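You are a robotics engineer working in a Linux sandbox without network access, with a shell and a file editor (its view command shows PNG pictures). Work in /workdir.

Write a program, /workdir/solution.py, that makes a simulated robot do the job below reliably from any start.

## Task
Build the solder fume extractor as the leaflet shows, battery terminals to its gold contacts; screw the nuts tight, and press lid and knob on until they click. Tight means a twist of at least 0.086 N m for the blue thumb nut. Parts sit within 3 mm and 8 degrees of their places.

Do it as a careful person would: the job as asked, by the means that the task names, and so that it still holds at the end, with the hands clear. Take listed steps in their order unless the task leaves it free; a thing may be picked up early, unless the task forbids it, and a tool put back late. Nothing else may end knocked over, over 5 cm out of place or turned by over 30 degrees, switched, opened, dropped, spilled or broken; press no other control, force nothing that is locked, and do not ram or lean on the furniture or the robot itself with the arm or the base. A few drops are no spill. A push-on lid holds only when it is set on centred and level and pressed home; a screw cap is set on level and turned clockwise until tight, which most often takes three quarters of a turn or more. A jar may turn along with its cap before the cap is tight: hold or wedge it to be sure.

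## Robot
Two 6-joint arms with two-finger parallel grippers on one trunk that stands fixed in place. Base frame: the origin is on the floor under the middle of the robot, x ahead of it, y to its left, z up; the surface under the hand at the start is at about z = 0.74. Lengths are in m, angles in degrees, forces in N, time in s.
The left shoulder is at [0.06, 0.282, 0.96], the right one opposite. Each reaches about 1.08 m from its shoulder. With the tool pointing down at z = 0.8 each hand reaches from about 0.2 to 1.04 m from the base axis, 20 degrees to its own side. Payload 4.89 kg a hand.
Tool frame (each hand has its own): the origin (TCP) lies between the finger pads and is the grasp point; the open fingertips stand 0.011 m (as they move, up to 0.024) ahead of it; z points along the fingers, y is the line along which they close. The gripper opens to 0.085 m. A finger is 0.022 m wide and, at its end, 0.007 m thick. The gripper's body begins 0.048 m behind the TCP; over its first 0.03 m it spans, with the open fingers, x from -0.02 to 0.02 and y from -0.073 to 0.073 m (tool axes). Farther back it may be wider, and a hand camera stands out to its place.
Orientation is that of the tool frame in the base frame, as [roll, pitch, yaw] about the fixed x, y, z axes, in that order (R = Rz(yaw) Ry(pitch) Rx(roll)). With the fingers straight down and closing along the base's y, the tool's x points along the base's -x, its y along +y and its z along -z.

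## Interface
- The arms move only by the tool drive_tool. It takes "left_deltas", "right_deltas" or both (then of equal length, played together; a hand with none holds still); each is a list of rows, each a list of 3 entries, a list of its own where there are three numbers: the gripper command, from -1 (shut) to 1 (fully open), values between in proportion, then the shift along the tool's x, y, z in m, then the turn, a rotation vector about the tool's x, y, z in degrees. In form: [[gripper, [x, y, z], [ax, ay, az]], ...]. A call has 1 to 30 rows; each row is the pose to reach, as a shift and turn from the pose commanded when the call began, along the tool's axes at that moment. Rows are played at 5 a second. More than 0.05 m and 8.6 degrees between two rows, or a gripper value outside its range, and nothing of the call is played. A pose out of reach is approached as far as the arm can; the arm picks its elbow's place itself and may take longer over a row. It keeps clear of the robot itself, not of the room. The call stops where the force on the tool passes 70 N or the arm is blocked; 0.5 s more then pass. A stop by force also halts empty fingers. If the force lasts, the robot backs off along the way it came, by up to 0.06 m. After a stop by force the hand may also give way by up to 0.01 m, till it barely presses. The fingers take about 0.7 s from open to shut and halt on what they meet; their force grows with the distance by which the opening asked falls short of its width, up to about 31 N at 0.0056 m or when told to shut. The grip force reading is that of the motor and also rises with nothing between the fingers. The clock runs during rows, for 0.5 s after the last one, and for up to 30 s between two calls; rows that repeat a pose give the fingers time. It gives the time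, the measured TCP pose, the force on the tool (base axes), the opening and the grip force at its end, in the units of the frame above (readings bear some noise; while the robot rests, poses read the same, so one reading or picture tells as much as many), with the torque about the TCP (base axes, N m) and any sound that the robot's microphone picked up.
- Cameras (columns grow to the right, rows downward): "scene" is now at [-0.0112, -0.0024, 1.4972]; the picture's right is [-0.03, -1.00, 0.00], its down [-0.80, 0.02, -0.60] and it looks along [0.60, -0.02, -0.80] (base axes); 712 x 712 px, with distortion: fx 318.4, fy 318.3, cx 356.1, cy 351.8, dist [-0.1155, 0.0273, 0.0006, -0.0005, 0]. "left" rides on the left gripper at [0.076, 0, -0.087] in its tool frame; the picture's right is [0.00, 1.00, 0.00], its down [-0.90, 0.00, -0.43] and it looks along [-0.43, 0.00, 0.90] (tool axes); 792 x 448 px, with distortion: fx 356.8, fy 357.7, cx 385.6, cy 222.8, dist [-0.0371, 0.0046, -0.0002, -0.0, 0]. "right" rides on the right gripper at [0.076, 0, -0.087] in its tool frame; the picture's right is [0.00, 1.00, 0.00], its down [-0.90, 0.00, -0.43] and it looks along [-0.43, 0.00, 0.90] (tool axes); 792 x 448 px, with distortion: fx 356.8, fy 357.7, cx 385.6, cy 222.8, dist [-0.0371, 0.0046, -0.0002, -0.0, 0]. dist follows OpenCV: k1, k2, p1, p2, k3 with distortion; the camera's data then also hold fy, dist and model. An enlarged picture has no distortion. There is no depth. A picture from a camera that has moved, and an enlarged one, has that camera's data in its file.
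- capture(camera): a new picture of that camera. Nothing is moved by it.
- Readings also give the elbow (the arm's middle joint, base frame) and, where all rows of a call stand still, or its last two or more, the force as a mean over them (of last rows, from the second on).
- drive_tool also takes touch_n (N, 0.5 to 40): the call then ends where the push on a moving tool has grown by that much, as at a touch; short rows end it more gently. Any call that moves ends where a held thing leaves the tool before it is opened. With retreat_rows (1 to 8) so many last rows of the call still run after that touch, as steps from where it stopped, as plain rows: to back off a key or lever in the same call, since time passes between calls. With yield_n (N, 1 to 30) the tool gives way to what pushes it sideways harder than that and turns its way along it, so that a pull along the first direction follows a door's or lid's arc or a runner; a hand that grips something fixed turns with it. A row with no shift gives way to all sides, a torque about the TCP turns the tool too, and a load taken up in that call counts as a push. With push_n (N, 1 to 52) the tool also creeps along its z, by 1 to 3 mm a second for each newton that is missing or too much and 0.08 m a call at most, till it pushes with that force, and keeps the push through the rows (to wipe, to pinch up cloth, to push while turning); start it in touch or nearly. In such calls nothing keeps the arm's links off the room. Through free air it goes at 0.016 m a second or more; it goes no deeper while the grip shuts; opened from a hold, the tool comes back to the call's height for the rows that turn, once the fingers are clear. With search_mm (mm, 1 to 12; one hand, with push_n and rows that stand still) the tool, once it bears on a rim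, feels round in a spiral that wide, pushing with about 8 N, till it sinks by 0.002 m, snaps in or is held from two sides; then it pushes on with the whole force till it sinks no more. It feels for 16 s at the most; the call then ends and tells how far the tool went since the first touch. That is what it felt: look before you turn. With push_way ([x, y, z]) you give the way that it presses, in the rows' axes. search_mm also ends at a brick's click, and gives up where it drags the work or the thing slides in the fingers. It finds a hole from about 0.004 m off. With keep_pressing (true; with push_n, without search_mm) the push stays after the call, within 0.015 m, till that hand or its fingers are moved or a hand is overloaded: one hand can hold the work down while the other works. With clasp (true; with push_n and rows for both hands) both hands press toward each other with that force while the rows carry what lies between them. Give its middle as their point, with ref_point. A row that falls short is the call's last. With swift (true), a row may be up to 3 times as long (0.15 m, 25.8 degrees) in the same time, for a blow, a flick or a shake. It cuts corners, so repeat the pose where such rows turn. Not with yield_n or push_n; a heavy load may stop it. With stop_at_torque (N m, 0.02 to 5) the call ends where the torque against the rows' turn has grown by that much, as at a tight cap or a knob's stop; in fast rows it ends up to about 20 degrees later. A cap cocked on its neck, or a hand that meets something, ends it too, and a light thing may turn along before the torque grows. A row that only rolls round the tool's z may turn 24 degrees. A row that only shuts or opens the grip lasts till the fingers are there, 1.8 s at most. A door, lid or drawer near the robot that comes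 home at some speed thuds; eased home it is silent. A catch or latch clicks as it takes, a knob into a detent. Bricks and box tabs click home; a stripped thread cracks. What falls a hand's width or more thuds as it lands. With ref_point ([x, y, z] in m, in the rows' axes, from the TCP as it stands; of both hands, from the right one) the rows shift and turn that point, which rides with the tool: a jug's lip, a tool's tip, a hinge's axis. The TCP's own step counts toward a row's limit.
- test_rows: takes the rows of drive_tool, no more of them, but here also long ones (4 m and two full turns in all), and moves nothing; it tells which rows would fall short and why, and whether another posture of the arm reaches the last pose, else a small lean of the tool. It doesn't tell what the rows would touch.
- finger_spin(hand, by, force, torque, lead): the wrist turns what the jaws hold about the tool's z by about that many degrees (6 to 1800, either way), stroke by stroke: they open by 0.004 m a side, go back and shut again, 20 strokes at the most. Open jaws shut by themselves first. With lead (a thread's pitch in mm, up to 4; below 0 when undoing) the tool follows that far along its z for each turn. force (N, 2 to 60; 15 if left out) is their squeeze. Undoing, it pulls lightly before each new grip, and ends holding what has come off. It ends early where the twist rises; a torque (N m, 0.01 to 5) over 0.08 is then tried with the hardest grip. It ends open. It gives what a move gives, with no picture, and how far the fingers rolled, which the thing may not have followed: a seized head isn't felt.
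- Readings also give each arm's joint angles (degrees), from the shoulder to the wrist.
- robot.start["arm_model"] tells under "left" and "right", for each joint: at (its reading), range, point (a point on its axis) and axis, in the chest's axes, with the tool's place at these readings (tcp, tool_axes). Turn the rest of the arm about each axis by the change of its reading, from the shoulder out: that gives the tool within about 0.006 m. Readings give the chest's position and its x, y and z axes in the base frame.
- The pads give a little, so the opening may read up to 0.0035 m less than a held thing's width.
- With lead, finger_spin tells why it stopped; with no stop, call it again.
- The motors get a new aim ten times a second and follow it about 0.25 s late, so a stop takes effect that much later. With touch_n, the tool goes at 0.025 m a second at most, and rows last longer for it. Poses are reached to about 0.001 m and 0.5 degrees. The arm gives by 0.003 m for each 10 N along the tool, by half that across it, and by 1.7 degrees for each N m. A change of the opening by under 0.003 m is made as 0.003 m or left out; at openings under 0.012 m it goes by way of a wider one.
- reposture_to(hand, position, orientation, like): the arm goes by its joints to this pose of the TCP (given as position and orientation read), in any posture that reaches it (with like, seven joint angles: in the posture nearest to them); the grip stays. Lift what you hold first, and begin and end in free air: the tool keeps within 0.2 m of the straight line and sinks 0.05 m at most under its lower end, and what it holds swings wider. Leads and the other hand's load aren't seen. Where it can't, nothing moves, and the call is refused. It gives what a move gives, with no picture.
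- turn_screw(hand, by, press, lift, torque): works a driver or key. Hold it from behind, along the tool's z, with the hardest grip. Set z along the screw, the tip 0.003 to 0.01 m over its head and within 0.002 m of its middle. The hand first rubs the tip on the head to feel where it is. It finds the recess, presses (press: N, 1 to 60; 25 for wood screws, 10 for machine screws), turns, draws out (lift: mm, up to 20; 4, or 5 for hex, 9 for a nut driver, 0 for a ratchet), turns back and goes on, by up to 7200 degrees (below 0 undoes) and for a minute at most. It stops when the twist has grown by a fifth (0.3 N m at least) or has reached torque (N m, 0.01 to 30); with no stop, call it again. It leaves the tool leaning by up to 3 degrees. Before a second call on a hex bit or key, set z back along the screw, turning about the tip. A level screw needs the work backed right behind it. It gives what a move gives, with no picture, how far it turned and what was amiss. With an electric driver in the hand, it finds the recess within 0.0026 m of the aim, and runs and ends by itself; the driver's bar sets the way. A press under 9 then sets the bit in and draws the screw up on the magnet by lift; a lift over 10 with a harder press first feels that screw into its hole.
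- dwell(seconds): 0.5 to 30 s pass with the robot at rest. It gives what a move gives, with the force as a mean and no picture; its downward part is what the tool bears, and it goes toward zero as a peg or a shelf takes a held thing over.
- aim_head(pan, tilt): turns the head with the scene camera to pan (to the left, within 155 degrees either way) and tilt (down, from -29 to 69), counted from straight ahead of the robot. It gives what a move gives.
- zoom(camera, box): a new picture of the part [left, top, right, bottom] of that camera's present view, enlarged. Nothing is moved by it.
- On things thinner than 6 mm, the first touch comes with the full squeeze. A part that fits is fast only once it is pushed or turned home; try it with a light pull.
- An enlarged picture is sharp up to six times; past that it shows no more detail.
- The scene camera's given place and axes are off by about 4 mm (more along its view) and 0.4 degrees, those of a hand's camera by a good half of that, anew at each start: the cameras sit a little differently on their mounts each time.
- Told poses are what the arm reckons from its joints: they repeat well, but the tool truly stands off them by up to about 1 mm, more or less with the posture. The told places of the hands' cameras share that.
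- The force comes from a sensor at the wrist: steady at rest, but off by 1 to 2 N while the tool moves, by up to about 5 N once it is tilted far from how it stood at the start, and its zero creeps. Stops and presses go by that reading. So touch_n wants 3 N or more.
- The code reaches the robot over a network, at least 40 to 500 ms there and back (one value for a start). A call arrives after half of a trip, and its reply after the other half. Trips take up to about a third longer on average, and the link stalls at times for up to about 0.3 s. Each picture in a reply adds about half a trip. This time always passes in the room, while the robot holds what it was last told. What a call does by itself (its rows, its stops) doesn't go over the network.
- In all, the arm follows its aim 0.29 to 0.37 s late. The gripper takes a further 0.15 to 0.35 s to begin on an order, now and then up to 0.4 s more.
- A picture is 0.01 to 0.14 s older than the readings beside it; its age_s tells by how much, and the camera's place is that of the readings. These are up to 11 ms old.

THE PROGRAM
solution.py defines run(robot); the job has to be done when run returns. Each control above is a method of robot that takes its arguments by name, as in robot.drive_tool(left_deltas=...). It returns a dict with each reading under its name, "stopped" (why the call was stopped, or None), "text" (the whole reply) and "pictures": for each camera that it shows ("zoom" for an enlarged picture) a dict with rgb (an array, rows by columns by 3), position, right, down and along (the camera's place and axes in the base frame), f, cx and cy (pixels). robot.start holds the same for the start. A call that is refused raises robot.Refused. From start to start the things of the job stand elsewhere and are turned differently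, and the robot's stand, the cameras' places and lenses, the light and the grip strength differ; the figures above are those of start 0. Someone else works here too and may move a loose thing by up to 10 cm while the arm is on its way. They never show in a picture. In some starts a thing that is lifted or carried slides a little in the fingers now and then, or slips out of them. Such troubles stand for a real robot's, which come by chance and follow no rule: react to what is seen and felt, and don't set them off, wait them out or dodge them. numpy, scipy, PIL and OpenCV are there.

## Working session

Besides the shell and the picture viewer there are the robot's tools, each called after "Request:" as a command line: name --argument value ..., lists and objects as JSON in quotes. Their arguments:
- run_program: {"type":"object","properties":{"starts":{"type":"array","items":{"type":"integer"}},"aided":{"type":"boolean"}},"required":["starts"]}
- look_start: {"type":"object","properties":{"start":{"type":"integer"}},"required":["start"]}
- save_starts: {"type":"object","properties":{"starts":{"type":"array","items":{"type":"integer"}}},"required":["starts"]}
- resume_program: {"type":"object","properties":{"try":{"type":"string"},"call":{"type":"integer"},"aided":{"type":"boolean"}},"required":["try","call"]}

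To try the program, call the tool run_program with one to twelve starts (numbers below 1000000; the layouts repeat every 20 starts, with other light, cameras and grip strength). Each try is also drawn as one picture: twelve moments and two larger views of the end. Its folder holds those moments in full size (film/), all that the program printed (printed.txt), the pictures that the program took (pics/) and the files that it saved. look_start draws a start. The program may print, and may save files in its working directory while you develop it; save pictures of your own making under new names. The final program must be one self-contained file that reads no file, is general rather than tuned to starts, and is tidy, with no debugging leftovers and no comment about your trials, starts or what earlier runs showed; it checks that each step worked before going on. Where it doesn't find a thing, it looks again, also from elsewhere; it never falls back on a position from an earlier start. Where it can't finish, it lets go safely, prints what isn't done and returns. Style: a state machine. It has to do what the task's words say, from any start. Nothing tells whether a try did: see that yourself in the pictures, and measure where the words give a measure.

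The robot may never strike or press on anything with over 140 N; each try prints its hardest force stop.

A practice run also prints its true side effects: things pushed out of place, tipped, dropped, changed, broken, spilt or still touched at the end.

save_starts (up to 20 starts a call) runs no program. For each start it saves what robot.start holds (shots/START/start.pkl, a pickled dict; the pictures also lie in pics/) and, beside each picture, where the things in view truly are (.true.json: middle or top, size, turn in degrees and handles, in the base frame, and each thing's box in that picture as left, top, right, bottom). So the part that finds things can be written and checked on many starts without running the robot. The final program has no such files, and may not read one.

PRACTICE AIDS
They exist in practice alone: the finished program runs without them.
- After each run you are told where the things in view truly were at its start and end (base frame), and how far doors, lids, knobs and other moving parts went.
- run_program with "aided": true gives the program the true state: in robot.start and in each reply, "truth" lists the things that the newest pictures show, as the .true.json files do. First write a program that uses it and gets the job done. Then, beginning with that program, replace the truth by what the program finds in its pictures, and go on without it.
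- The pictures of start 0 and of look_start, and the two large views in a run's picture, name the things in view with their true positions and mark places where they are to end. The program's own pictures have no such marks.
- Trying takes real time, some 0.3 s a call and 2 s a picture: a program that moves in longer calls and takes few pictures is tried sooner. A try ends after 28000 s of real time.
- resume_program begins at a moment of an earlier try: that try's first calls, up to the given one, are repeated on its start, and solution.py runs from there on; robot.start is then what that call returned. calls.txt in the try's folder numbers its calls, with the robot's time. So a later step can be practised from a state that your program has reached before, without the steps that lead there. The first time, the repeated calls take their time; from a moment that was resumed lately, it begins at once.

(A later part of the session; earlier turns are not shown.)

```bash
cd /workdir; sed -e "s/the force on the tool changed by as much as was asked; the commanded pose now lies on the row's line, as far along as the tool got/TOUCH/" runs/006_start0/printed.txt | grep -v "touch_n': 5" | head -215 | cut -c1-420
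```

```text
   0 calib [568.5 -39.8 742.1] [ -0.3   0.1 -37.3] share 0.96
   1 calib [569.6 -39.8 740.7] [  0.7   0.4 -36.8] share 0.83
   2 calib [569.1 -38.2 742.5] [ -0.1   0.3 -37.2] share 0.92
   3 calib [568.5 -39.7 742.2] [ -0.2   0.1 -37.3] share 0.98
   4 calib [568.9 -39.4 741.9] [ -0.3  -0.1 -37.3] share 0.89
mount [-0.9 -0.5  2.5] [-0.1  0.2 -0. ] [-0.133  0.205 -0.035] 0.0008835420677708861
== carbon filter 12
   5 see carbon filter [ 657.3 -212.3  743.7] [  0.  -0. -86.] share 0.98
  opening 0.0461 26.2 [ 0.28 -0.29  0.41]
   6 held carbon filter [ 657.1 -211.3  783.1] [ -0.2  -0.3 -86.1] share 0.97
     held [ 0.13  1.18 28.17] was [ 0.43  0.14 28.08] turn [ 0.29 -0.1   0.  ] 0.0461
   7 base [569.9 -39.6 740.2] [ -0.    0.  -37.1] share 0.95
   8 held carbon filter [535.  -14.7 774.4] [  -0.9   -0.3 -122.8] share 0.99
     held [ 0.46  0.78 28.  ] was [ 0.13  1.18 28.17] turn [-0.14 -0.06  0.  ] 0.0461
  aligned [-0.1  0.3 -0. ]
   # 31 49.9 drive_tool {'touch_n': 4} [0.5367, -0.0153, 0.79] [180.0, 0.0, 143.0] F [0.2, 0.0, 1.7] T [0.02, -0.01, 0.03] 0.0461 []
  z 21.8 False
   # 32 51.2 drive_tool {'touch_n': 4} [0.5367, -0.0153, 0.79] [180.0, 0.0, 143.0] F [0.6, -0.1, 1.0] T [0.05, 0.02, 0.03] 0.0461 ["stopped in row 4 (right hand): TOUCH"]
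  z 21.8 True
   9 seated carbon filter [536.5 -14.1 762.3] [  0.    0.2 -37.1] share 0.94
   in base frame [-42.    0.2  22.1] [-0.1  0.2  0. ]
== dust filter 35
   10 see dust filter [ 662.7 -293.9  744. ] [ -0.   0. -86.] share 1.00
  opening 0.0461 27.0 [ 0.47 -0.32  0.45]
   11 held dust filter [ 663.2 -292.6  783.5] [  0.4  -1.2 -86. ] share 0.99
     held [-0.58  1.43 26.76] was [ 8.000e-02 -1.000e-02  2.626e+01] turn [ 0.46 -1.02  0.01] 0.0461
   12 base [569.8 -39.5 740.2] [ -0.    0.  -37.2] share 0.94
   13 held dust filter [535.3 -14.3 787. ] [-1.000e-01 -1.600e+00 -1.229e+02] share 0.98
     held [-0.1   1.21 26.45] was [-0.58  1.43 26.76] turn [ 0.14 -0.13 -0.  ] 0.0461
  aligned [-0.  -0.7  0.2]
   # 55 82.3 drive_tool {'touch_n': 4} [0.5356, -0.0157, 0.8013] [180.0, 0.1, 143.0] F [-0.3, -0.3, 3.6] T [0.0, 0.01, 0.02] 0.0461 []
  z 34.6 False
   # 56 83.7 drive_tool {'touch_n': 4} [0.5358, -0.0156, 0.8013] [180.0, 0.1, 143.0] F [0.2, -0.2, 1.7] T [0.05, -0.04, 0.02] 0.0461 ["stopped in row 3 (right hand): TOUCH"]
  z 34.6 True
   14 seated dust filter [535.7 -14.6 775. ] [  0.2   0.1 -37.2] share 1.00
   in base frame [-42.2  -0.8  34.8] [ 0.1  0.2 -0. ]
   15 calib [570.4 -41.6 742.1] [ -0.2  -0.1 -37.2] share 0.96
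   16 calib [571.3 -41.1 741.3] [  0.2  -0.4 -37.4] share 0.96
   17 calib [570.1 -41.4 742.5] [ -0.2   0.1 -37.2] share 0.92
   18 calib [570.7 -41.4 741.9] [ -0.2  -0.2 -37.2] share 0.95
   19 calib [570.3 -41.5 742.3] [ -0.2  -0.1 -37.2] share 0.93
mount [-0.3 -0.3  2. ] [ 0.1  0.1 -0. ] [ 0.111  0.1   -0.035] 0.0007337005374198902
== fan duct 70
   20 see fan duct [547.9 238.2 744.2] [ -0.    0.  -89.9] share 0.99
  opening 0.06 26.4 [1.26 0.34 1.09]
   21 held fan duct [547.8 237.4 784.3] [ -0.2  -0.1 -89.9] share 1.00
     held [ 0.21 -0.72 33.16] was [-2.00e-02 -7.00e-02  3.34e+01] turn [0.09 0.14 0.01] 0.06
   22 base [570.6 -41.  740. ] [ -0.   0. -37.] share 0.98
   23 held fan duct [538.2 -15.2 842.3] [-1.00e-01 -1.00e-01 -1.27e+02] share 1.00
     held [-0.37 -0.16 33.51] was [ 0.21 -0.72 33.16] turn [ 0.06 -0.09  0.07] 0.06
  aligned [ 0.1  0.1 -0.1]
   # 88 136.6 drive_tool {'touch_n': 4} [0.5373, -0.0154, 0.8622] [179.9, 0.2, 143.0] F [0.3, 0.5, -0.2] T [-0.07, 0.04, 0.01] 0.06 []
  z 88.7 False
   # 89 141.8 drive_tool {'touch_n': 4} [0.5366, -0.0155, 0.7988] [179.9, 0.1, 143.0] F [0.3, 0.6, 0.2] T [-0.09, 0.05, 0.01] 0.06 []
  z 25.3 False
   # 90 143.7 drive_tool {'touch_n': 4} [0.5367, -0.0155, 0.7957] [179.8, 0.1, 143.0] F [-0.1, 0.7, 1.5] T [-0.09, 0.0, 0.02] 0.06 ["stopped in row 7 (left hand): TOUCH"]
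  z 22.2 True
   24 seated fan duct [536.5 -15.5 763.1] [ -0.    0.3 -37. ] share 1.00
   in base frame [-42.6  -0.1  23.1] [-0.1  0.2  0.1]
== fan 93
   25 see fan [547.7 144.3 744.5] [ -0.  -0. -90.] share 0.97
  opening 0.06 28.3 [0.22 0.85 0.99]
   26 held fan [547.8 144.1 784.9] [ -0.3  -0.1 -90. ] share 0.97
     held [-0.19 -0.82 27.51] was [-0.22 -0.29 27.42] turn [0.12 0.11 0.03] 0.06
   27 base [570.7 -40.8 740. ] [ -0.   0. -37.] share 0.99
   28 held fan [537.6 -14.3 841.7] [  -0.3   -0.3 -126.8] share 0.98
     held [-0.29  0.06 27.72] was [-0.19 -0.82 27.51] turn [-0.02 -0.11 -0.11] 0.06
  aligned [-0.4 -0.3 -0.1]
   # 114 175.8 drive_tool {'touch_n': 4} [0.537, -0.0155, 0.8565] [179.9, -0.3, 142.9] F [0.1, 0.2, -0.5] T [-0.03, 0.02, 0.01] 0.06 []
  z 88.7 False
   # 115 178.8 drive_tool {'touch_n': 4} [0.5368, -0.0157, 0.8247] [179.9, -0.3, 142.9] F [0.2, 0.9, 0.2] T [-0.12, 0.01, 0.01] 0.06 []
  z 56.9 False
   # 116 180.6 drive_tool {'touch_n': 4} [0.5367, -0.016, 0.8219] [-180.0, -0.2, 142.9] F [0.8, 0.6, 1.6] T [-0.09, 0.09, 0.03] 0.06 ["stopped in row 7 (left hand): TOUCH"]
  z 54.1 True
   29 seated fan [537.4 -15.9 794.3] [ -0.2  -0.3 -37.1] share 0.98
   in base frame [-41.6  -0.1  54.2] [-0.1 -0.3 -0.1]
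== finger guard 119
   30 see finger guard [651.8 238.3 744.4] [ -0.   -0.  -89.9] share 0.99
  opening 0.044 27.5 [0.13 0.33 0.81]
   31 held finger guard [651.5 238.  785. ] [ -0.3  -0.3 -90. ] share 1.00
     held [ 0.17 -0.66 26.48] was [ 0.4  -0.14 26.45] turn [0.33 0.01 0.05] 0.044
   32 base [570.7 -41.1 739.8] [ -0.   0. -37.] share 0.99
   33 held finger guard [537.2 -15.1 841.8] [-4.000e-01 -1.000e-01 -1.272e+02] share 1.00
     held [ 0.24  0.27 26.63] was [ 0.17 -0.66 26.48] turn [-0.01 -0.01 -0.08] 0.044
  aligned [ 0.2  0.1 -0.5]
   # 141 214.5 drive_tool {'touch_n': 4} [0.5374, -0.0161, 0.8552] [-179.9, 0.0, 143.3] F [0.8, 0.9, 0.4] T [-0.13, 0.12, 0.0] 0.044 []
  z 88.8 False
   # 142 215.9 drive_tool {'touch_n': 4} [0.5374, -0.0161, 0.8484] [-179.9, 0.1, 143.3] F [1.1, 0.7, 0.2] T [-0.1, 0.14, 0.02] 0.044 []
  z 82.0 False
   # 143 217.8 drive_tool {'touch_n': 4} [0.5376, -0.0162, 0.8461] [-179.9, 0.1, 143.3] F [0.7, 0.2, 2.1] T [-0.03, 0.09, 0.02] 0.044 ["stopped in row 7 (left hand): TOUCH"]
  z 79.7 True
   34 seated finger guard [537.6 -16.  819.8] [ -0.1   0.1 -37.1] share 1.00
   in base frame [-41.5   0.1  80. ] [-0.1  0.1 -0. ]
== thumb nut 1 146
   35 see thumb nut 1 [672.9 122.4 743.7] [ -0.   0. -90.] share 1.00
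  opening 0.0177 26.6 [0.63 0.66 0.2 ]
   36 held thumb nut 1 [673.9 121.9 782.9] [  0.7   1.4 -90. ] share 0.99
     held [-0.24 -0.16 37.07] was [-0.19  0.24 36.47] turn [-1.38  0.44  0.01] 0.0177
   37 base [570.4 -40.9 740.5] [ -0.    0.  -37.1] share 0.93
   38 held thumb nut 1 [501.2 -20.8 843.3] [  0.9   1.1 -90. ] share 0.99
     held [-0.22 -0.13 36.33] was [-0.24 -0.16 37.07] turn [-0.36 -0.41  0.01] 0.0177
  aligned [-0.5  0.3  0.7]
   # 166 248.0 drive_tool {'touch_n': 4} [0.5015, -0.0207, 0.8688] [-179.9, 0.0, 180.0] F [0.1, 0.6, 0.7] T [-0.04, -0.11, 0.01] 0.0177 ["stopped in row 8 (left hand): TOUCH"]
  z 92.0 True
   # 167 296.8 finger_spin {'hand': 'left', 'by': 720, 'force': 15, 'torque': 0.12, 'lead': 0.7} [0.5008, -0.02, 0.8661] [-179.7, -0.1, 0.1] F [0.6, 0.7, 0.7] T [-0.09, 0.08, 0.01] 0.0269 ['fingers rolled: 720.0', 'strokes: 5']
  z 89.3
   # 168 314.4 finger_spin {'hand': 'left', 'by': 720, 'force': 15, 'torque': 0.12, 'lead': 0.7} [0.5005, -0.0197, 0.8687] [-180.0, 0.5, -179.8] F [1.0, -0.2, 0.6] T [0.04, 0.12, 0.0] 0.0 ['fingers rolled: 0.0', 'strokes: 0', 'stopped: the grip shut on nothing']
  z 91.9
   39 seated thumb nut 1 [501.3 -20.2 825.5] [ -0.1  -0.  -37.1] share 0.96
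   in base frame [-67.6 -25.2  85. ] [-0.1 -0.1 -0. ]
== thumb nut 2 171
   40 see thumb nut 2 [622.8 122.3 743.5] [ -0.   0. -90.] share 0.99
  opening 0.0177 25.7 [0.34 0.42 0.75]
   41 held thumb nut 2 [623.5 121.6 783.1] [ -0.7  -0.2 -90. ] share 0.96
     held [-0.44 -0.78 37.14] was [1.400e-01 3.000e-02 3.721e+01] turn [0.54 0.34 0.  ] 0.0177
   42 base [570.  -41.2 740.3] [ -0.    0.  -37.4] share 0.94
   43 held thumb nut 2 [572.  -11.7 843.1] [ -0.8  -0.5 -90. ] share 0.97
     held [-0.34 -0.6  36.91] was [-0.44 -0.78 37.14] turn [ 0.28 -0.2   0.  ] 0.0177
  aligned [-0.2  0.   0.2]
   # 191 344.1 drive_tool {'touch_n': 4} [0.5712, -0.0103, 0.8661] [-179.8, -0.1, -179.8] F [1.4, 1.2, 0.6] T [-0.11, 0.11, 0.0] 0.0177 []
  z 88.9 False
   # 192 345.4 drive_tool {'touch_n': 4} [0.5717, -0.01, 0.8627] [-179.9, 0.0, -179.8] F [1.8, 2.5, 0.9] T [-0.02, -0.04, 0.0] 0.0177 ["stopped in row 2 (left hand): TOUCH"]
  z 85.5 True
   # 193 388.0 finger_spin {'hand': 'left', 'by': 720, 'force': 15, 'torque': 0.12, 'lead': 0.7} [0.5702, -0.0098, 0.8615] [180.0, 0.5, 0.1] F [0.3, 0.0, 0.4] T [0.0, 0.06, 0.01] 0.0275 ['fingers rolled: 720.0', 'strokes: 5']
  z 84.3
   # 194 440.4 finger_spin {'hand': 'left', 'by': 720, 'force': 15, 'torque': 0.12, 'lead': 0.7} [0.571, -0.0098, 0.8602] [-179.4, 0.0, 0.8] F [1.0, 0.5, 0.2] T [-0.06, 0.13, 0.01] 0.0275 ['fingers rolled: 720.0', 'strokes: 5']
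  z 83.0
   # 195 492.3 finger_spin {'hand': 'left', 'by': 720, 'force': 15, 'torque': 0.12, 'lead': 0.7} [0.5706, -0.0095, 0.8589] [-179.6, -0.3, 1.2] F [0.9, 0.6, 1.0] T [-0.07, 0.13, 0.0] 0.0264 ['fingers rolled: 720.0', 'strokes: 5']
  z 81.7
   # 196 514.4 finger_spin {'hand': 'left', 'by': 720, 'force': 15, 'torque': 0.12, 'lead': 0.7} [0.5706, -0.0095, 0.859] [179.6, -0.1, 158.6] F [0.8, 0.8, 0.6] T [-0.11, 0.1, -0.01] 0.0264 ['fingers rolled: 7.0', 'strokes: 2', 'stopped: the twist at the wrist rose to the torque asked for']
  z 81.8
   44 seated thumb nut 2 [571.6  -9.9 822.2] [ -0.2   0.1 -37.4] share 0.97
   in base frame [-17.7  25.8  81.9] [-0.2 -0.   0. ]
== thumb nut 3 199
   45 see thumb nut 3 [672.9 172.4 744. ] [ -0.   0. -90.] share 0.98
  opening 0.0177 24.2 [0.66 0.36 0.38]
   46 held thumb nut 3 [673.2 172.  783. ] [  0.5   1.  -90. ] share 0.96
     held [-0.2  -0.11 37.19] was [ 0.06  0.12 36.36] turn [-0.98  0.32 -0.  ] 0.0177
   47 base [570.2 -40.4 740.4] [ -0.    0.  -36.9] share 0.93
   48 held thumb nut 3 [531.2  19.8 843.4] [  1.    1.2 -90. ] share 0.98
     held [ 3.200e-01 -2.000e-02  3.662e+01] was [-0.2  -0.11 37.19] turn [-0.2  -0.11 -0.  ] 0.0177
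  aligned [0.2 0.  0. ]
   # 221 545.9 drive_tool {'touch_n': 4} [0.5318, 0.0196, 0.8662] [179.9, 0.0, -180.0] F [0.7, 0.8, 0.5] T [-0.05, 0.08, 0.0] 0.0177 []
  z 89.2 False
   # 222 547.1 drive_tool {'touch_n': 4} [0.5322, 0.0205, 0.8623] [180.0, 0.0, -179.9] F [1.4, 3.7, 0.6] T [-0.18, 0.09, -0.03] 0.0177 []
  z 85.3 False
   # 223 548.3 drive_tool {'touch_n': 4} [0.5323, 0.0207, 0.8622] [180.0, 0.0, -180.0] F [0.9, 1.6, 0.6] T [-0.06, 0.07, -0.01] 0.0177 ["stopped in row 3 (left hand): TOUCH"]
  z 85.2 True
   # 224 591.2 finger_spin {'hand': 'left', 'by': 720, 'force': 15, 'torque': 0.12, 'lead': 0.7} [0.5307, 0.0208, 0.8618] [179.9, 0.4, -0.1] F [0.7, 0.5, 0.6] T [-0.06, 0.08, -0.01] 0.0272 ['fingers rolled: 720.0', 'strokes: 5']
  z 84.8
   # 225 643.3 finger_spin {'hand': 'left', 'by': 720, 'force': 15, 'torque': 0.12, 'lead': 0.7} [0.531, 0.0208, 0.8606] [-179.6, 0.0, 0.2] F [0.7, 0.9, 0.0] T [-0.1, 0.1, 0.01] 0.0264 ['fingers rolled: 720.0', 'strokes: 5']
  z 83.6
   # 226 695.1 finger_spin {'hand': 'left', 'by': 720, 'force': 15, 'torque': 0.12, 'lead': 0.7} [0.5315, 0.0216, 0.8596] [179.8, -0.2, 0.5] F [0.5, 0.7, 0.5] T [-0.08, 0.07, 0.02] 0.0264 ['fingers rolled: 720.0', 'strokes: 5']
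  z 82.6
   # 227 717.8 finger_spin {'hand': 'left', 'by': 720, 'force': 15, 'torque': 0.12, 'lead': 0.7} [0.5314, 0.0221, 0.8596] [179.7, 0.1, -146.9] F [0.3, 0.9, 0.5] T [-0.11, 0.01, 0.0] 0.0264 ['fingers rolled: 26.0', 'strokes: 2', 'stopped: the twist at the wrist rose to the torque asked for']
  z 82.6
   49 seated thumb nut 3 [531.8  21.2 821.9] [ -0.1   0.2 -36.9] share 0.94
   in base frame [-67.7  26.2  81.5] [-0.2  0.1  0. ]
== thumb nut 4 230
   50 see thumb nut 4 [623.2 172.2 743.7] [ -0.   0. -90.] share 1.00
  opening 0.0177 24.1 [0.96 0.73 0.32]
   51 held thumb nut 4 [623.4 171.9 784.1] [  1.1   1.4 -90. ] share 0.97
     held [-1.800e-01 -1.000e-02  3.577e+01] was [ 0.17  0.16 36.1 ] turn [-1.61  0.2  -0.01] 0.0177
   52 base [570.  -39.4 740.5] [ -0.    0.  -37.2] share 0.93
   53 held thumb nut 4 [540.7 -49.3 842. ] [  0.9   1.2 -90. ] share 0.99
     held [-0.14  0.07 36.05] was [-1.800e-01 -1.000e-02  3.577e+01] turn [-0.28  0.08 -0.  ] 0.0177
  aligned [ 1.  -0.4 -0.4]
   # 251 748.4 drive_tool {'touch_n': 4} [0.5418, -0.0491, 0.8653] [179.9, 0.0, -179.8] F [0.7, 0.8, 1.3] T [-0.1, 0.11, 0.0] 0.0177 []
  z 88.7 False
   # 252 749.8 drive_tool {'touch_n': 4} [0.5416, -0.0487, 0.8618] [180.0, 0.0, -179.8] F [0.3, 1.4, 0.9] T [-0.07, 0.12, -0.01] 0.0177 ["stopped in row 2 (left hand): TOUCH"]
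  z 85.2 True
   # 253 792.7 finger_spin {'hand': 'left', 'by': 720, 'force': 15, 'torque': 0.12, 'lead': 0.7} [0.5399, -0.0487, 0.8605] [-179.8, 0.5, 0.5] F [1.0, 0.6, 0.8] T [-0.07, 0.15, 0.0] 0.0275 ['fingers rolled: 720.0', 'strokes: 5']
  z 83.9
   # 254 844.8 finger_spin {'hand': 'left', 'by': 720, 'force': 15, 'torque': 0.12, 'lead': 0.7} [0.5408, -0.0488, 0.8596] [-179.2, 0.0, 0.8] F [1.1, 1.3, 0.2] T [-0.16, 0.16, 0.01] 0.0264 ['fingers rolled: 720.0', 'strokes: 5']
  z 83.0
   # 255 897.3 finger_spin {'hand': 'left', 'by': 720, 'force': 15, 'torque': 0.12, 'lead': 0.7} [0.54, -0.0488, 0.8589] [-179.4, -0.1, 1.2] F [0.4, 1.1, 1.2] T [-0.11, 0.06, -0.01] 0.0272 ['fingers rolled: 720.0', 'strokes: 5']
  z 82.3
   # 256 918.9 finger_spin {'hand': 'left', 'by': 720, 'force': 15, 'torque': 0.12, 'lead': 0.7} [0.5399, -0.0489, 0.8591] [179.1, -0.1, 161.9] F [0.2, 0.6, 0.0] T [-0.05, 0.01, -0.02] 0.0264 ['fingers rolled: 7.0', 'strokes: 2', 'stopped: the twist at the wrist rose to the torque asked for']
  z 82.5
   54 seated thumb nut 4 [540.8 -49.2 822.4] [ -0.1   0.2 -37.2] share 0.97
   in base frame [-17.3 -25.5  81.9] [-0.2  0.2 -0. ]
== battery 260
   55 see battery [ 550.9 -210.   743.4] [ -0.   -0.  -86.2] share 1.00
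  opening 0.0479 29.5 [ 0.57 -0.61  0.44]
   56 held battery [ 550.9 -209.9  784.1] [ -0.8  -0.9 -86.2] share 1.00
     held [-0.31  0.05 30.29] was [-0.53  0.26 31.35] turn [ 0.09 -1.06 -0.03] 0.0479
   57 base [568.9 -38.2 740.4] [ -0.   0. -37.] share 0.99
   58 held battery [594.1 -55.9 778. ] [ -0.9  -0.6 -37.2] share 1.00
     held [-0.58  0.75 30.42] was [-0.31  0.05 30.29] turn [0.59 0.56 0.05] 0.0479
  aligned [-0.1  0.3 -0.3]
   # 283 956.3 drive_tool {'touch_n': 4} [0.5918, -0.0562, 0.7957] [179.9, 0.0, 143.2] F [0.6, -0.6, 0.0] T [0.05, 0.07, 0.04] 0.0479 []
  z 24.9 False
   # 284 958.2 drive_tool {'touch_n': 4} [0.5919, -0.0562, 0.793] [179.9, -0.1, 143.2] F [1.0, -0.1, 1.3] T [-0.03, 0.17, 0.02] 0.0479 ["stopped in row 7 (right hand): TOUCH"]
  z 22.2 True
   59 seated battery [592.6 -56.  762.3] [ -0.3  -0.5 -36.9] share 1.00
   in base frame [29.6 -0.1 21.9] [-0.1 -0.6  0.1]
== battery lid 287
   60 see battery lid [ 554.9 -273.6  744. ] [  0.    0.  -86.2] share 1.00
  opening 0.0585 26.1 [ 0.76 -0.05  0.42]
   61 held battery lid [ 555.5 -273.8  784.1] [ -0.1  -0.2 -86.3] share 1.00
     held [ 0.04  0.44 27.11] was [ 0.24 -0.21 27.63] turn [-0.06 -0.19  0.06] 0.0585
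   62 base [568.9 -38.2 740.5] [ -0.   0. -37.] share 0.96
   63 held battery lid [593.5 -55.3 778.3] [  0.1  -0.6 -36.9] share 0.99
     held [ 0.21  1.07 27.18] was [ 0.04  0.44 27.11] turn [ 0.05 -0.55  0.  ] 0.0585
  aligned [-0.1 -0.1  0.5]
   # 304 987.2 drive_tool {'touch_n': 4} [0.5922, -0.0571, 0.793] [-179.9, 0.3, 143.0] F [1.1, -0.5, 0.7] T [0.09, 0.15, 0.0] 0.0585 []
  z 25.3 False
   # 305 989.1 drive_tool {'touch_n': 4} [0.5925, -0.0572, 0.7907] [-179.9, 0.3, 143.0] F [0.9, 0.1, 1.7] T [0.02, 0.12, 0.04] 0.0585 ["stopped in row 7 (right hand): TOUCH"]
  z 23.0 True
   # 306 992.3 drive_tool {'push_n': 28} [0.5924, -0.0567, 0.7892] [-179.9, 0.1, 143.0] F [-6.0, -1.1, 27.7] T [-0.1, 0.17, 0.01] 0.0585 ['heard: snap']
  z 21.5
   64 seated battery lid [592.8 -56.  762.1] [  0.2   0.5 -37. ] share 1.00
   in base frame [29.8  0.2 21.6] [ 0.   0.6 -0. ]
== speed knob 309
   65 see speed knob [ 557.7 -335.1  747. ] [ -0.   0. -86.] share 0.89
```

```bash
cd /workdir; ls; ls dev dev/src runs; wc -l dev/src/*; cat dev/src/a_geom.py dev/src/b_view.py
```

```text
dev
pics
runs
shots
solution.py
start0
dev:
lib0.py
m1.py
m2.py
measure.py
mont.py
mount0L.pkl
mount0left.pkl
mount0right.pkl
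src
tri.py
v

dev/src:
a_geom.py
b_view.py
c_parts.py
d_hand.py
e_proto.py

runs:
002_start0
003_start0
004_start0
004_start1
005_start0
006_start0
  201 dev/src/a_geom.py
  203 dev/src/b_view.py
  109 dev/src/c_parts.py
  146 dev/src/d_hand.py
  109 dev/src/e_proto.py
  768 total
"""Builds the solder fume extractor, step by step as its leaflet shows.

Every part is known by a small model of its edges. The head camera finds the
parts, the hand cameras measure them before each grasp and again in the
fingers, and the wrist's force sensor tells when they are seated.
"""
from dataclasses import dataclass

import cv2
import numpy as np
from scipy.ndimage import map_coordinates
from scipy.optimize import least_squares
from scipy.spatial.transform import Rotation

MM = 0.001
TABLE = 0.74
UP = np.array([0.0, 0.0, 1.0])


# ------------------------------------------------------------------ poses

def pose(position=(0, 0, 0), axes=None):
    out = np.eye(4)
    out[:3, 3] = position
    if axes is not None:
        out[:3, :3] = axes
    return out


def turn(vector):
    """The axes after a turn by a rotation vector in degrees."""
    return Rotation.from_rotvec(vector, degrees=True).as_matrix()


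def turn_of(axes):
    return Rotation.from_matrix(axes).as_rotvec(degrees=True)


def level(position, yaw=0.0):
    return pose(position, turn([0, 0, yaw]))


def downward(position, yaw):
    """The tool pointing down; at yaw 0 its camera is on the robot's side."""
    return pose(position, turn([0, 0, yaw]) @ np.diag([-1.0, 1.0, -1.0]))


def shifted(frame, by):
    return pose(frame[:3, 3] + by, frame[:3, :3])


def apply(frame, points):
    return np.asarray(points, float) @ frame[:3, :3].T + frame[:3, 3]


def inverse(frame):
    return pose(-frame[:3, :3].T @ frame[:3, 3], frame[:3, :3].T)


def yaw_of(frame):
    """The heading of a level part or of a tool that points down."""
    return np.degrees(np.arctan2(-frame[0, 1], frame[1, 1]))


def tilt_of(frame):
    return np.degrees(np.arccos(min(1.0, abs(frame[2, 2]))))


def wrap(angle, period=360.0):
    return (angle + period / 2) % period - period / 2


def gap(a, b):
    """The level distance between two poses."""
    return float(np.linalg.norm(a[:2, 3] - b[:2, 3]))


def unit(vectors):
    return vectors / (np.linalg.norm(vectors, axis=-1, keepdims=True) + 1e-12)


# ----------------------------------------------------------------- shapes

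def outline(half_x, half_y, radius, spacing):
    """Points round a rectangle with rounded corners, and their outward normals."""
    def shares(count):
        return (np.arange(count) + 0.5) / max(count, 1)

    points, normals = [], []
    for quarter in range(4):
        a, b = (half_x, half_y) if quarter % 2 == 0 else (half_y, half_x)
        side = a + 1j * (b - radius) * (2 * shares(int(2 * (b - radius) / spacing + 0.73)) - 1)
        bends = max(2, int(1.57 * radius / spacing + 0.73)) if radius > 0.7 else 0
        bend = np.exp(0.5j * np.pi * shares(bends))
        points += [1j ** quarter * side, 1j ** quarter * (a - radius + 1j * (b - radius) + radius * bend)]
        normals += [1j ** quarter * np.ones(len(side)), 1j ** quarter * bend]
    return [np.column_stack([z.real, z.imag]) for z in map(np.concatenate, (points, normals))]


class Shape:
    """A thing's edges and solid cores. Sizes are given in mm and kept in m."""

    def __init__(self, spacing=2.0):
        self.spacing = spacing
        self.rims = np.zeros((0, 14))
        self.posts = []
        self.cores = []

    def body(self, half_x, half_y, radius, profile, at=(0, 0), foot=True, bevels=False):
        """A profile of (inset, height) pairs, from the foot up, swept round an outline."""
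        steps = unit(np.diff(np.array(profile, float), axis=0))
        faces = np.vstack([[1, 0], steps, [1, 0]])
        for k, (inset, height) in enumerate(profile):
            if k == 0 and not foot:
                continue
            before, after = faces[k], faces[k + 1]
            hollow = before[0] * after[1] - before[1] * after[0] > 0.01
            crease = bevels or before @ after < 0.5
            self._rim(half_x - inset, half_y - inset, max(radius - inset, 0), height, at,
                      before, after, crease, hollow)
        for (inset, low), (next_inset, high) in zip(profile, profile[1:]):
            if inset == next_inset and high - low > 2.5:
                self.posts.append(MM * np.array(
                    [*at, half_x - inset, half_y - inset, max(radius - inset, 0), low, high]))
        return self

    def round(self, radius, profile, **options):
        return self.body(radius, radius, radius, profile, **options)

    def mark(self, half_x, half_y, radius, height, at=(0, 0)):
        """The border of a hole or label in a level face."""
        self._rim(half_x, half_y, radius, height, at, [1, 0], [1, 0], True, False)
        return self

    def disc(self, radius, height, at=(0, 0)):
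        return self.mark(radius, radius, radius, height, at)

    def line(self, start, end, height):
        """A straight border in a level face."""
        start, end = np.array(start, float), np.array(end, float)
        count = int(np.linalg.norm(end - start) / self.spacing + 0.73)
        rest = [height * MM, *unit(end - start), 0, *UP, *UP, True, False]
        rim = [[*(start + (end - start) * (k + 0.5) / count) * MM, *rest] for k in range(count)]
        self.rims = np.vstack([self.rims, rim])
        return self

    def core(self, half_x, half_y, radius, low, high, at=(0, 0)):
        """A solid that hides what lies behind it."""
        self.cores.append(MM * np.array([*at, half_x, half_y, radius, low, high]))
        return self

    def _rim(self, half_x, half_y, radius, height, at, before, after, crease, hollow):
        points, normals = outline(half_x, half_y, radius, self.spacing)
        ones = np.ones((len(points), 1))
        rim = [(points + at) * MM, height * MM * ones, normals[:, ::-1] * [-1, 1], 0 * ones,
               normals * before[1], before[0] * ones, normals * after[1], after[0] * ones,
               crease * ones, hollow * ones]
        self.rims = np.vstack([self.rims, np.hstack(rim)])

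    def edges(self, eye):
        """Points and tangents of the edges that face an eye, all in the shape's frame."""
        sight = unit(eye - self.rims[:, :3])
        first = (self.rims[:, 6:9] * sight).sum(1) > 0.02
        second = (self.rims[:, 9:12] * sight).sum(1) > 0.02
        crease, hollow = self.rims[:, 12] > 0, self.rims[:, 13] > 0
        shown = (first & second & crease) | ((first != second) & ~hollow)
        points, tangents = [self.rims[shown, :3]], [self.rims[shown, 3:6]]
        for x, y, half_x, half_y, radius, low, high in self.posts:
            count = int((high - low) / (self.spacing * MM) + 0.73)
            heights = low + (high - low) * (np.arange(count) + 0.5) / count
            corners = np.array([[x + i * (half_x - radius), y + j * (half_y - radius)]
                                for i in (-1, 1) for j in (-1, 1)])
            away = corners - eye[:2]
            distance = np.linalg.norm(away, axis=1)
            if distance.min() < radius + MM:
                continue
            ahead = np.arctan2(y - eye[1], x - eye[0])
            for side in (-1, 1):
                bearing = np.arctan2(away[:, 1], away[:, 0]) + side * np.arcsin(radius / distance)
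                k = np.argmax(side * wrap(bearing - ahead, 2 * np.pi))
                spot = corners[k] + side * radius * np.array([-np.sin(bearing[k]), np.cos(bearing[k])])
                points.append(np.column_stack([np.tile(spot, (count, 1)), heights]))
                tangents.append(np.tile(UP, (count, 1)))
        return np.vstack(points), np.vstack(tangents)

    def hides(self, points, eye, margin):
        """Which of the points lie behind a core, grown by the margin, as seen from the eye."""
        hidden = np.zeros(len(points), bool)
        rays = eye - points
        rise = np.where(np.abs(rays[:, 2]) < 1e-6, 1e-6, rays[:, 2])
        for x, y, half_x, half_y, radius, low, high in self.cores:
            ends = (np.array([[low - margin], [high + margin]]) - points[:, 2]) / rise
            enter, leave = np.clip(ends.min(0), 0, 1), np.clip(ends.max(0), 0, 1)
            share = enter[:, None] + (leave - enter)[:, None] * np.linspace(0, 1, 24)
            over = np.abs(points[:, None, :2] + share[..., None] * rays[:, None, :2] - [x, y])
            over -= [half_x - radius, half_y - radius]
            distance = np.linalg.norm(np.maximum(over, 0), axis=2) + np.minimum(over.max(2), 0)
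            hidden |= (leave > enter) & (distance.min(1) < radius + margin)
        return hidden


# ----------------------------------------------------------------- vision

class View:
    """An enlarged picture, the camera's pose, and the things that may be in the way."""

    def __init__(self, picture, mount_error=None, blockers=()):
        axes = np.column_stack([picture["right"], picture["down"], picture["along"]])
        self.told = pose(picture["position"], Rotation.from_matrix(axes).as_matrix())
        self.camera = self.told if mount_error is None else self.told @ mount_error
        self.focal = float(picture["f"])
        self.centre = np.array([picture["cx"], picture["cy"]], float)
        self.rgb = np.asarray(picture["rgb"])[..., :3]
        self.size = np.array(self.rgb.shape[1::-1])
        self.tones = cv2.GaussianBlur(self.rgb.astype(np.float32), (0, 0), 1.0) + 25
        self.blockers = list(blockers)
        self._fields = {}

    def project(self, points):
        local = apply(inverse(self.camera), points)
        return self.focal * local[..., :2] / np.maximum(local[..., 2:], 0.01) + self.centre

    def scale(self, point):
        """Pixels per metre at a point."""
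        return self.focal / max(apply(inverse(self.camera), point)[2], 0.01)

    def inside(self, pixels, border=0):
        return ((pixels >= border) & (pixels <= self.size - 1 - border)).all(-1)

    def pick(self, image, pixels):
        spot = np.clip(np.rint(pixels), 0, self.size - 1).astype(np.int32)
        return image[spot[..., 1], spot[..., 0]]

    def blocked(self, points):
        hidden = np.zeros(len(points), bool)
        for shape, place in self.blockers:
            back = inverse(place)
            hidden |= shape.hides(apply(back, points), apply(back, self.camera[:3, 3]), 0.8 * MM)
        return hidden

    def edges(self, shape, place):
        """The points of a shape's edges that show here, their tangents and their indices."""
        eye = apply(inverse(place), self.camera[:3, 3])
        local, tangents = shape.edges(eye)
        points = apply(place, local)
        shown = self.inside(self.project(points), 3) & ~shape.hides(local, eye, -0.4 * MM)
        shown &= ~self.blocked(points)
        return points[shown], tangents[shown] @ place[:3, :3].T, np.flatnonzero(shown)

    def normals(self, points, tangents):
        along = unit(self.project(points + MM * tangents) - self.project(points))
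        return along[..., ::-1] * [-1, 1]

    def field(self, blur):
        """Edge strength and direction (as a doubled angle), spread over so many pixels."""
        blur = round(max(blur, 0.5) * 2) / 2
        if blur not in self._fields:
            across = cv2.Sobel(np.log(self.tones), cv2.CV_32F, 1, 0) / 8
            down = cv2.Sobel(np.log(self.tones), cv2.CV_32F, 0, 1) / 8
            power = (across ** 2 + down ** 2).sum(2) + 0.03 ** 2
            doubled = np.dstack([(across ** 2 - down ** 2).sum(2), 2 * (across * down).sum(2)])
            spread = cv2.GaussianBlur(doubled / power[..., None], (0, 0), blur)
            self._fields[blur] = spread * np.hypot(1.0, blur / 1.8)
        return self._fields[blur]

    def offsets(self, pixels, normals, reach):
        """How far along each normal the best edge lies, in pixels, and how strong it is."""
        steps = np.arange(-np.ceil(reach) - 2, np.ceil(reach) + 2.1, 0.5)
        beside = normals[:, ::-1] * [-1, 1]
        spots = (pixels[:, None, None] + steps[:, None, None] * normals[:, None, None]
                 + np.array([-2.0, 0.0, 2.0])[:, None] * beside[:, None, None])
        profile = np.stack([map_coordinates(self.tones[..., c], [spots[..., 1], spots[..., 0]],
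                                            order=1, mode="nearest").mean(2) for c in range(3)], -1)
        profile /= profile.mean(1, keepdims=True)
        slope = np.linalg.norm(profile[:, 3:] - profile[:, :-3], axis=2) / 1.5
        places = (steps[3:] + steps[:-3]) / 2
        peak = (slope[:, 1:-1] >= slope[:, :-2]) & (slope[:, 1:-1] >= slope[:, 2:])
        merit = peak * np.sqrt(slope[:, 1:-1]) * np.exp(-(places[1:-1] / reach) ** 2)
        rows, best = np.arange(len(pixels)), merit.argmax(1) + 1
        left, top, right = slope[rows, best - 1], slope[rows, best], slope[rows, best + 1]
        fine = np.clip(0.5 * (left - right) / np.minimum(left - 2 * top + right, -1e-9), -1, 1)
        return places[best] + 0.5 * fine, top * (merit.max(1) > 0)


def edge_equations(view, shape, place, reach):
    """Linear equations that draw a shape's edges on to those of a picture.

    Gives the derivatives by the shape's pose and by the camera's, the misses
    in metres, their weights, and the share of the edges that already fit.
    """
    points, tangents, _ = view.edges(shape, place)
    if len(points) < 8:
        return np.zeros((0, 6)), np.zeros((0, 6)), np.zeros(0), np.zeros(0), 0.0
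    normals = view.normals(points, tangents)
    scale = view.scale(points.mean(0))
    reach = max(reach * scale, 2.0)
    misses, strength = view.offsets(view.project(points), normals, reach)
    local = apply(inverse(view.camera), points)
    slope = np.column_stack([normals, -(normals * local[:, :2]).sum(1) / local[:, 2]])
    slope *= view.focal / local[:, 2:] / scale
    world = slope @ view.camera[:3, :3].T
    by_shape = np.hstack([world, np.cross(points - place[:3, 3], world)])
    by_camera = -np.hstack([slope, np.cross(local, slope)])
    weights = strength ** 2 / (strength ** 2 + 0.03 ** 2) / (1 + (misses / (0.4 * reach)) ** 2) ** 2
    fitting = (strength > 0.012) & (np.abs(misses) < max(0.35 * MM * scale, 1.2))
    return by_shape, by_camera, misses / scale, weights, float(fitting.mean())


def nudged(frame, step):
    """A pose after a small shift and turn (radians) in base axes."""
    return pose(frame[:3, 3] + step[:3], turn(np.degrees(step[3:])) @ frame[:3, :3])


def refine(views, shape, place, freedom, reach=1.5 * MM):
    """Fits a pose to the edges in the views; gives it and the share of edges that fit.

    freedom holds how far the pose may well be off: x, y, z in mm and turns in degrees.
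    """
    spread = np.array([*np.multiply(freedom[:3], MM), *np.radians(freedom[3:])]) + 1e-9
    moved, share = np.zeros(6), 0.0
    for fraction in (1, 1, 0.7, 0.5, 0.35, 0.35, 0.3):
        normal, target, shares = np.diag(spread ** -2.0), -moved / spread ** 2, []
        for view in views:
            rows, _, misses, weights, fitting = edge_equations(
                view, shape, place, max(reach * fraction, 0.45 * MM))
            weights = weights * 60 / max(len(weights), 60) / (0.15 * MM) ** 2
            normal += rows.T @ (rows * weights[:, None])
            target += rows.T @ (misses * weights)
            shares.append(fitting)
        step = np.linalg.solve(normal, target)
        place, moved, share = nudged(place, step), moved + step, float(np.mean(shares))
    return place, share


def edge_scores(view, points, tangents, shifts, tolerance):
    """How well the edge points lie on edges of the picture after each of the shifts."""
    field = view.field(tolerance * view.scale(points.mean(0) + shifts.mean(0)))
    normals = view.normals(points + shifts.mean(0), tangents)
    doubled = np.column_stack([normals[:, 0] ** 2 - normals[:, 1] ** 2, 2 * normals.prod(1)])
    scores = []
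    for block in np.array_split(shifts, len(shifts) // 2000 + 1):
        pixels = view.project(block[:, None] + points)
        scores.append(((view.pick(field, pixels) * doubled).sum(2) * view.inside(pixels)).mean(1))
    return np.concatenate(scores)


def grid(step, *reaches):
    """Shifts along x, y and z, a step apart, out to the reaches."""
    axes = [np.arange(-int(r / step), int(r / step) + 1) * step for r in reaches]
    return np.stack(np.meshgrid(*axes, indexing="ij"), -1).reshape(-1, 3)


def sweep(view, shape, place, shifts, turns, tolerance, count=3):
    """The few best of a pose's shifted and turned copies. Turns are rotation vectors."""
    scores = np.full((len(turns), len(shifts)), -1.0)
    for k, vector in enumerate(turns):
        points, tangents, _ = view.edges(shape, pose(place[:3, 3], turn(vector) @ place[:3, :3]))
        if len(points) >= 8:
            few = slice(None, None, len(points) // 200 + 1)
            scores[k] = edge_scores(view, points[few], tangents[few], shifts, tolerance)
    best = []
    for _ in range(count):
        k, j = np.unravel_index(scores.argmax(), scores.shape)
        best.append(pose(place[:3, 3] + shifts[j], turn(turns[k]) @ place[:3, :3]))
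        pixels = view.project(place[:3, 3] + shifts) / view.scale(place[:3, 3])
        scores[:, np.linalg.norm(pixels - pixels[j], axis=1) < 1.6 * tolerance] = -1.0
    return best


def locate(view, shape, guess, reach, swing, freedom):
    """Finds a thing within a reach (m) and a swing (degrees) of a guess; gives pose and fit."""
    step = max(reach / 14, 0.5 * MM, 0.8 / view.scale(guess[:3, 3]))
    extent = np.linalg.norm(shape.rims[:, :2], axis=1).max()
    turns = grid(np.degrees(1.5 * step / extent), 0, 0, swing)
    starts = sweep(view, shape, guess, grid(step, reach, reach, 0), turns, step)
    fits = [refine([view], shape, start, freedom, max(1.5 * step, 1.2 * MM)) for start in starts]
    return max(fits, key=lambda fit: fit[1])


def calibrate(sightings):
    """How a camera sits on its mount, from where it saw one resting thing from several sides.

    A sighting is a view and the thing's pose as fitted freely in that view alone.
    Gives the camera's pose relative to the told one, and the largest miss left, in m.
    """
    marks = MM * np.array([[x, y, z] for x in (-70, -15, 70) for y in (-35, 35) for z in (22, 60)])
    pixels = [view.project(apply(place, marks)) for view, place in sightings]
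    first = sightings[0][1]

    def mount(guess):
        return pose(guess[:3] * MM, turn(guess[3:6]))

    def misses(guess):
        place = level([*(first[:2, 3] + guess[6:8] * MM), TABLE], yaw_of(first) + guess[8])
        out = []
        for (view, _), seen in zip(sightings, pixels):
            local = apply(inverse(view.told @ mount(guess)) @ place, marks)
            out.append((local[:, :2] - (seen - view.centre) / view.focal * local[:, 2:]).ravel() / MM)
        return np.concatenate(out + [0.2 * guess[:6] / [3, 3, 3, 0.3, 0.3, 0.3]])

    best = least_squares(misses, np.zeros(9), loss="soft_l1", f_scale=0.2)
    return mount(best.x), float(np.abs(best.fun[:-6]).max()) * MM
```

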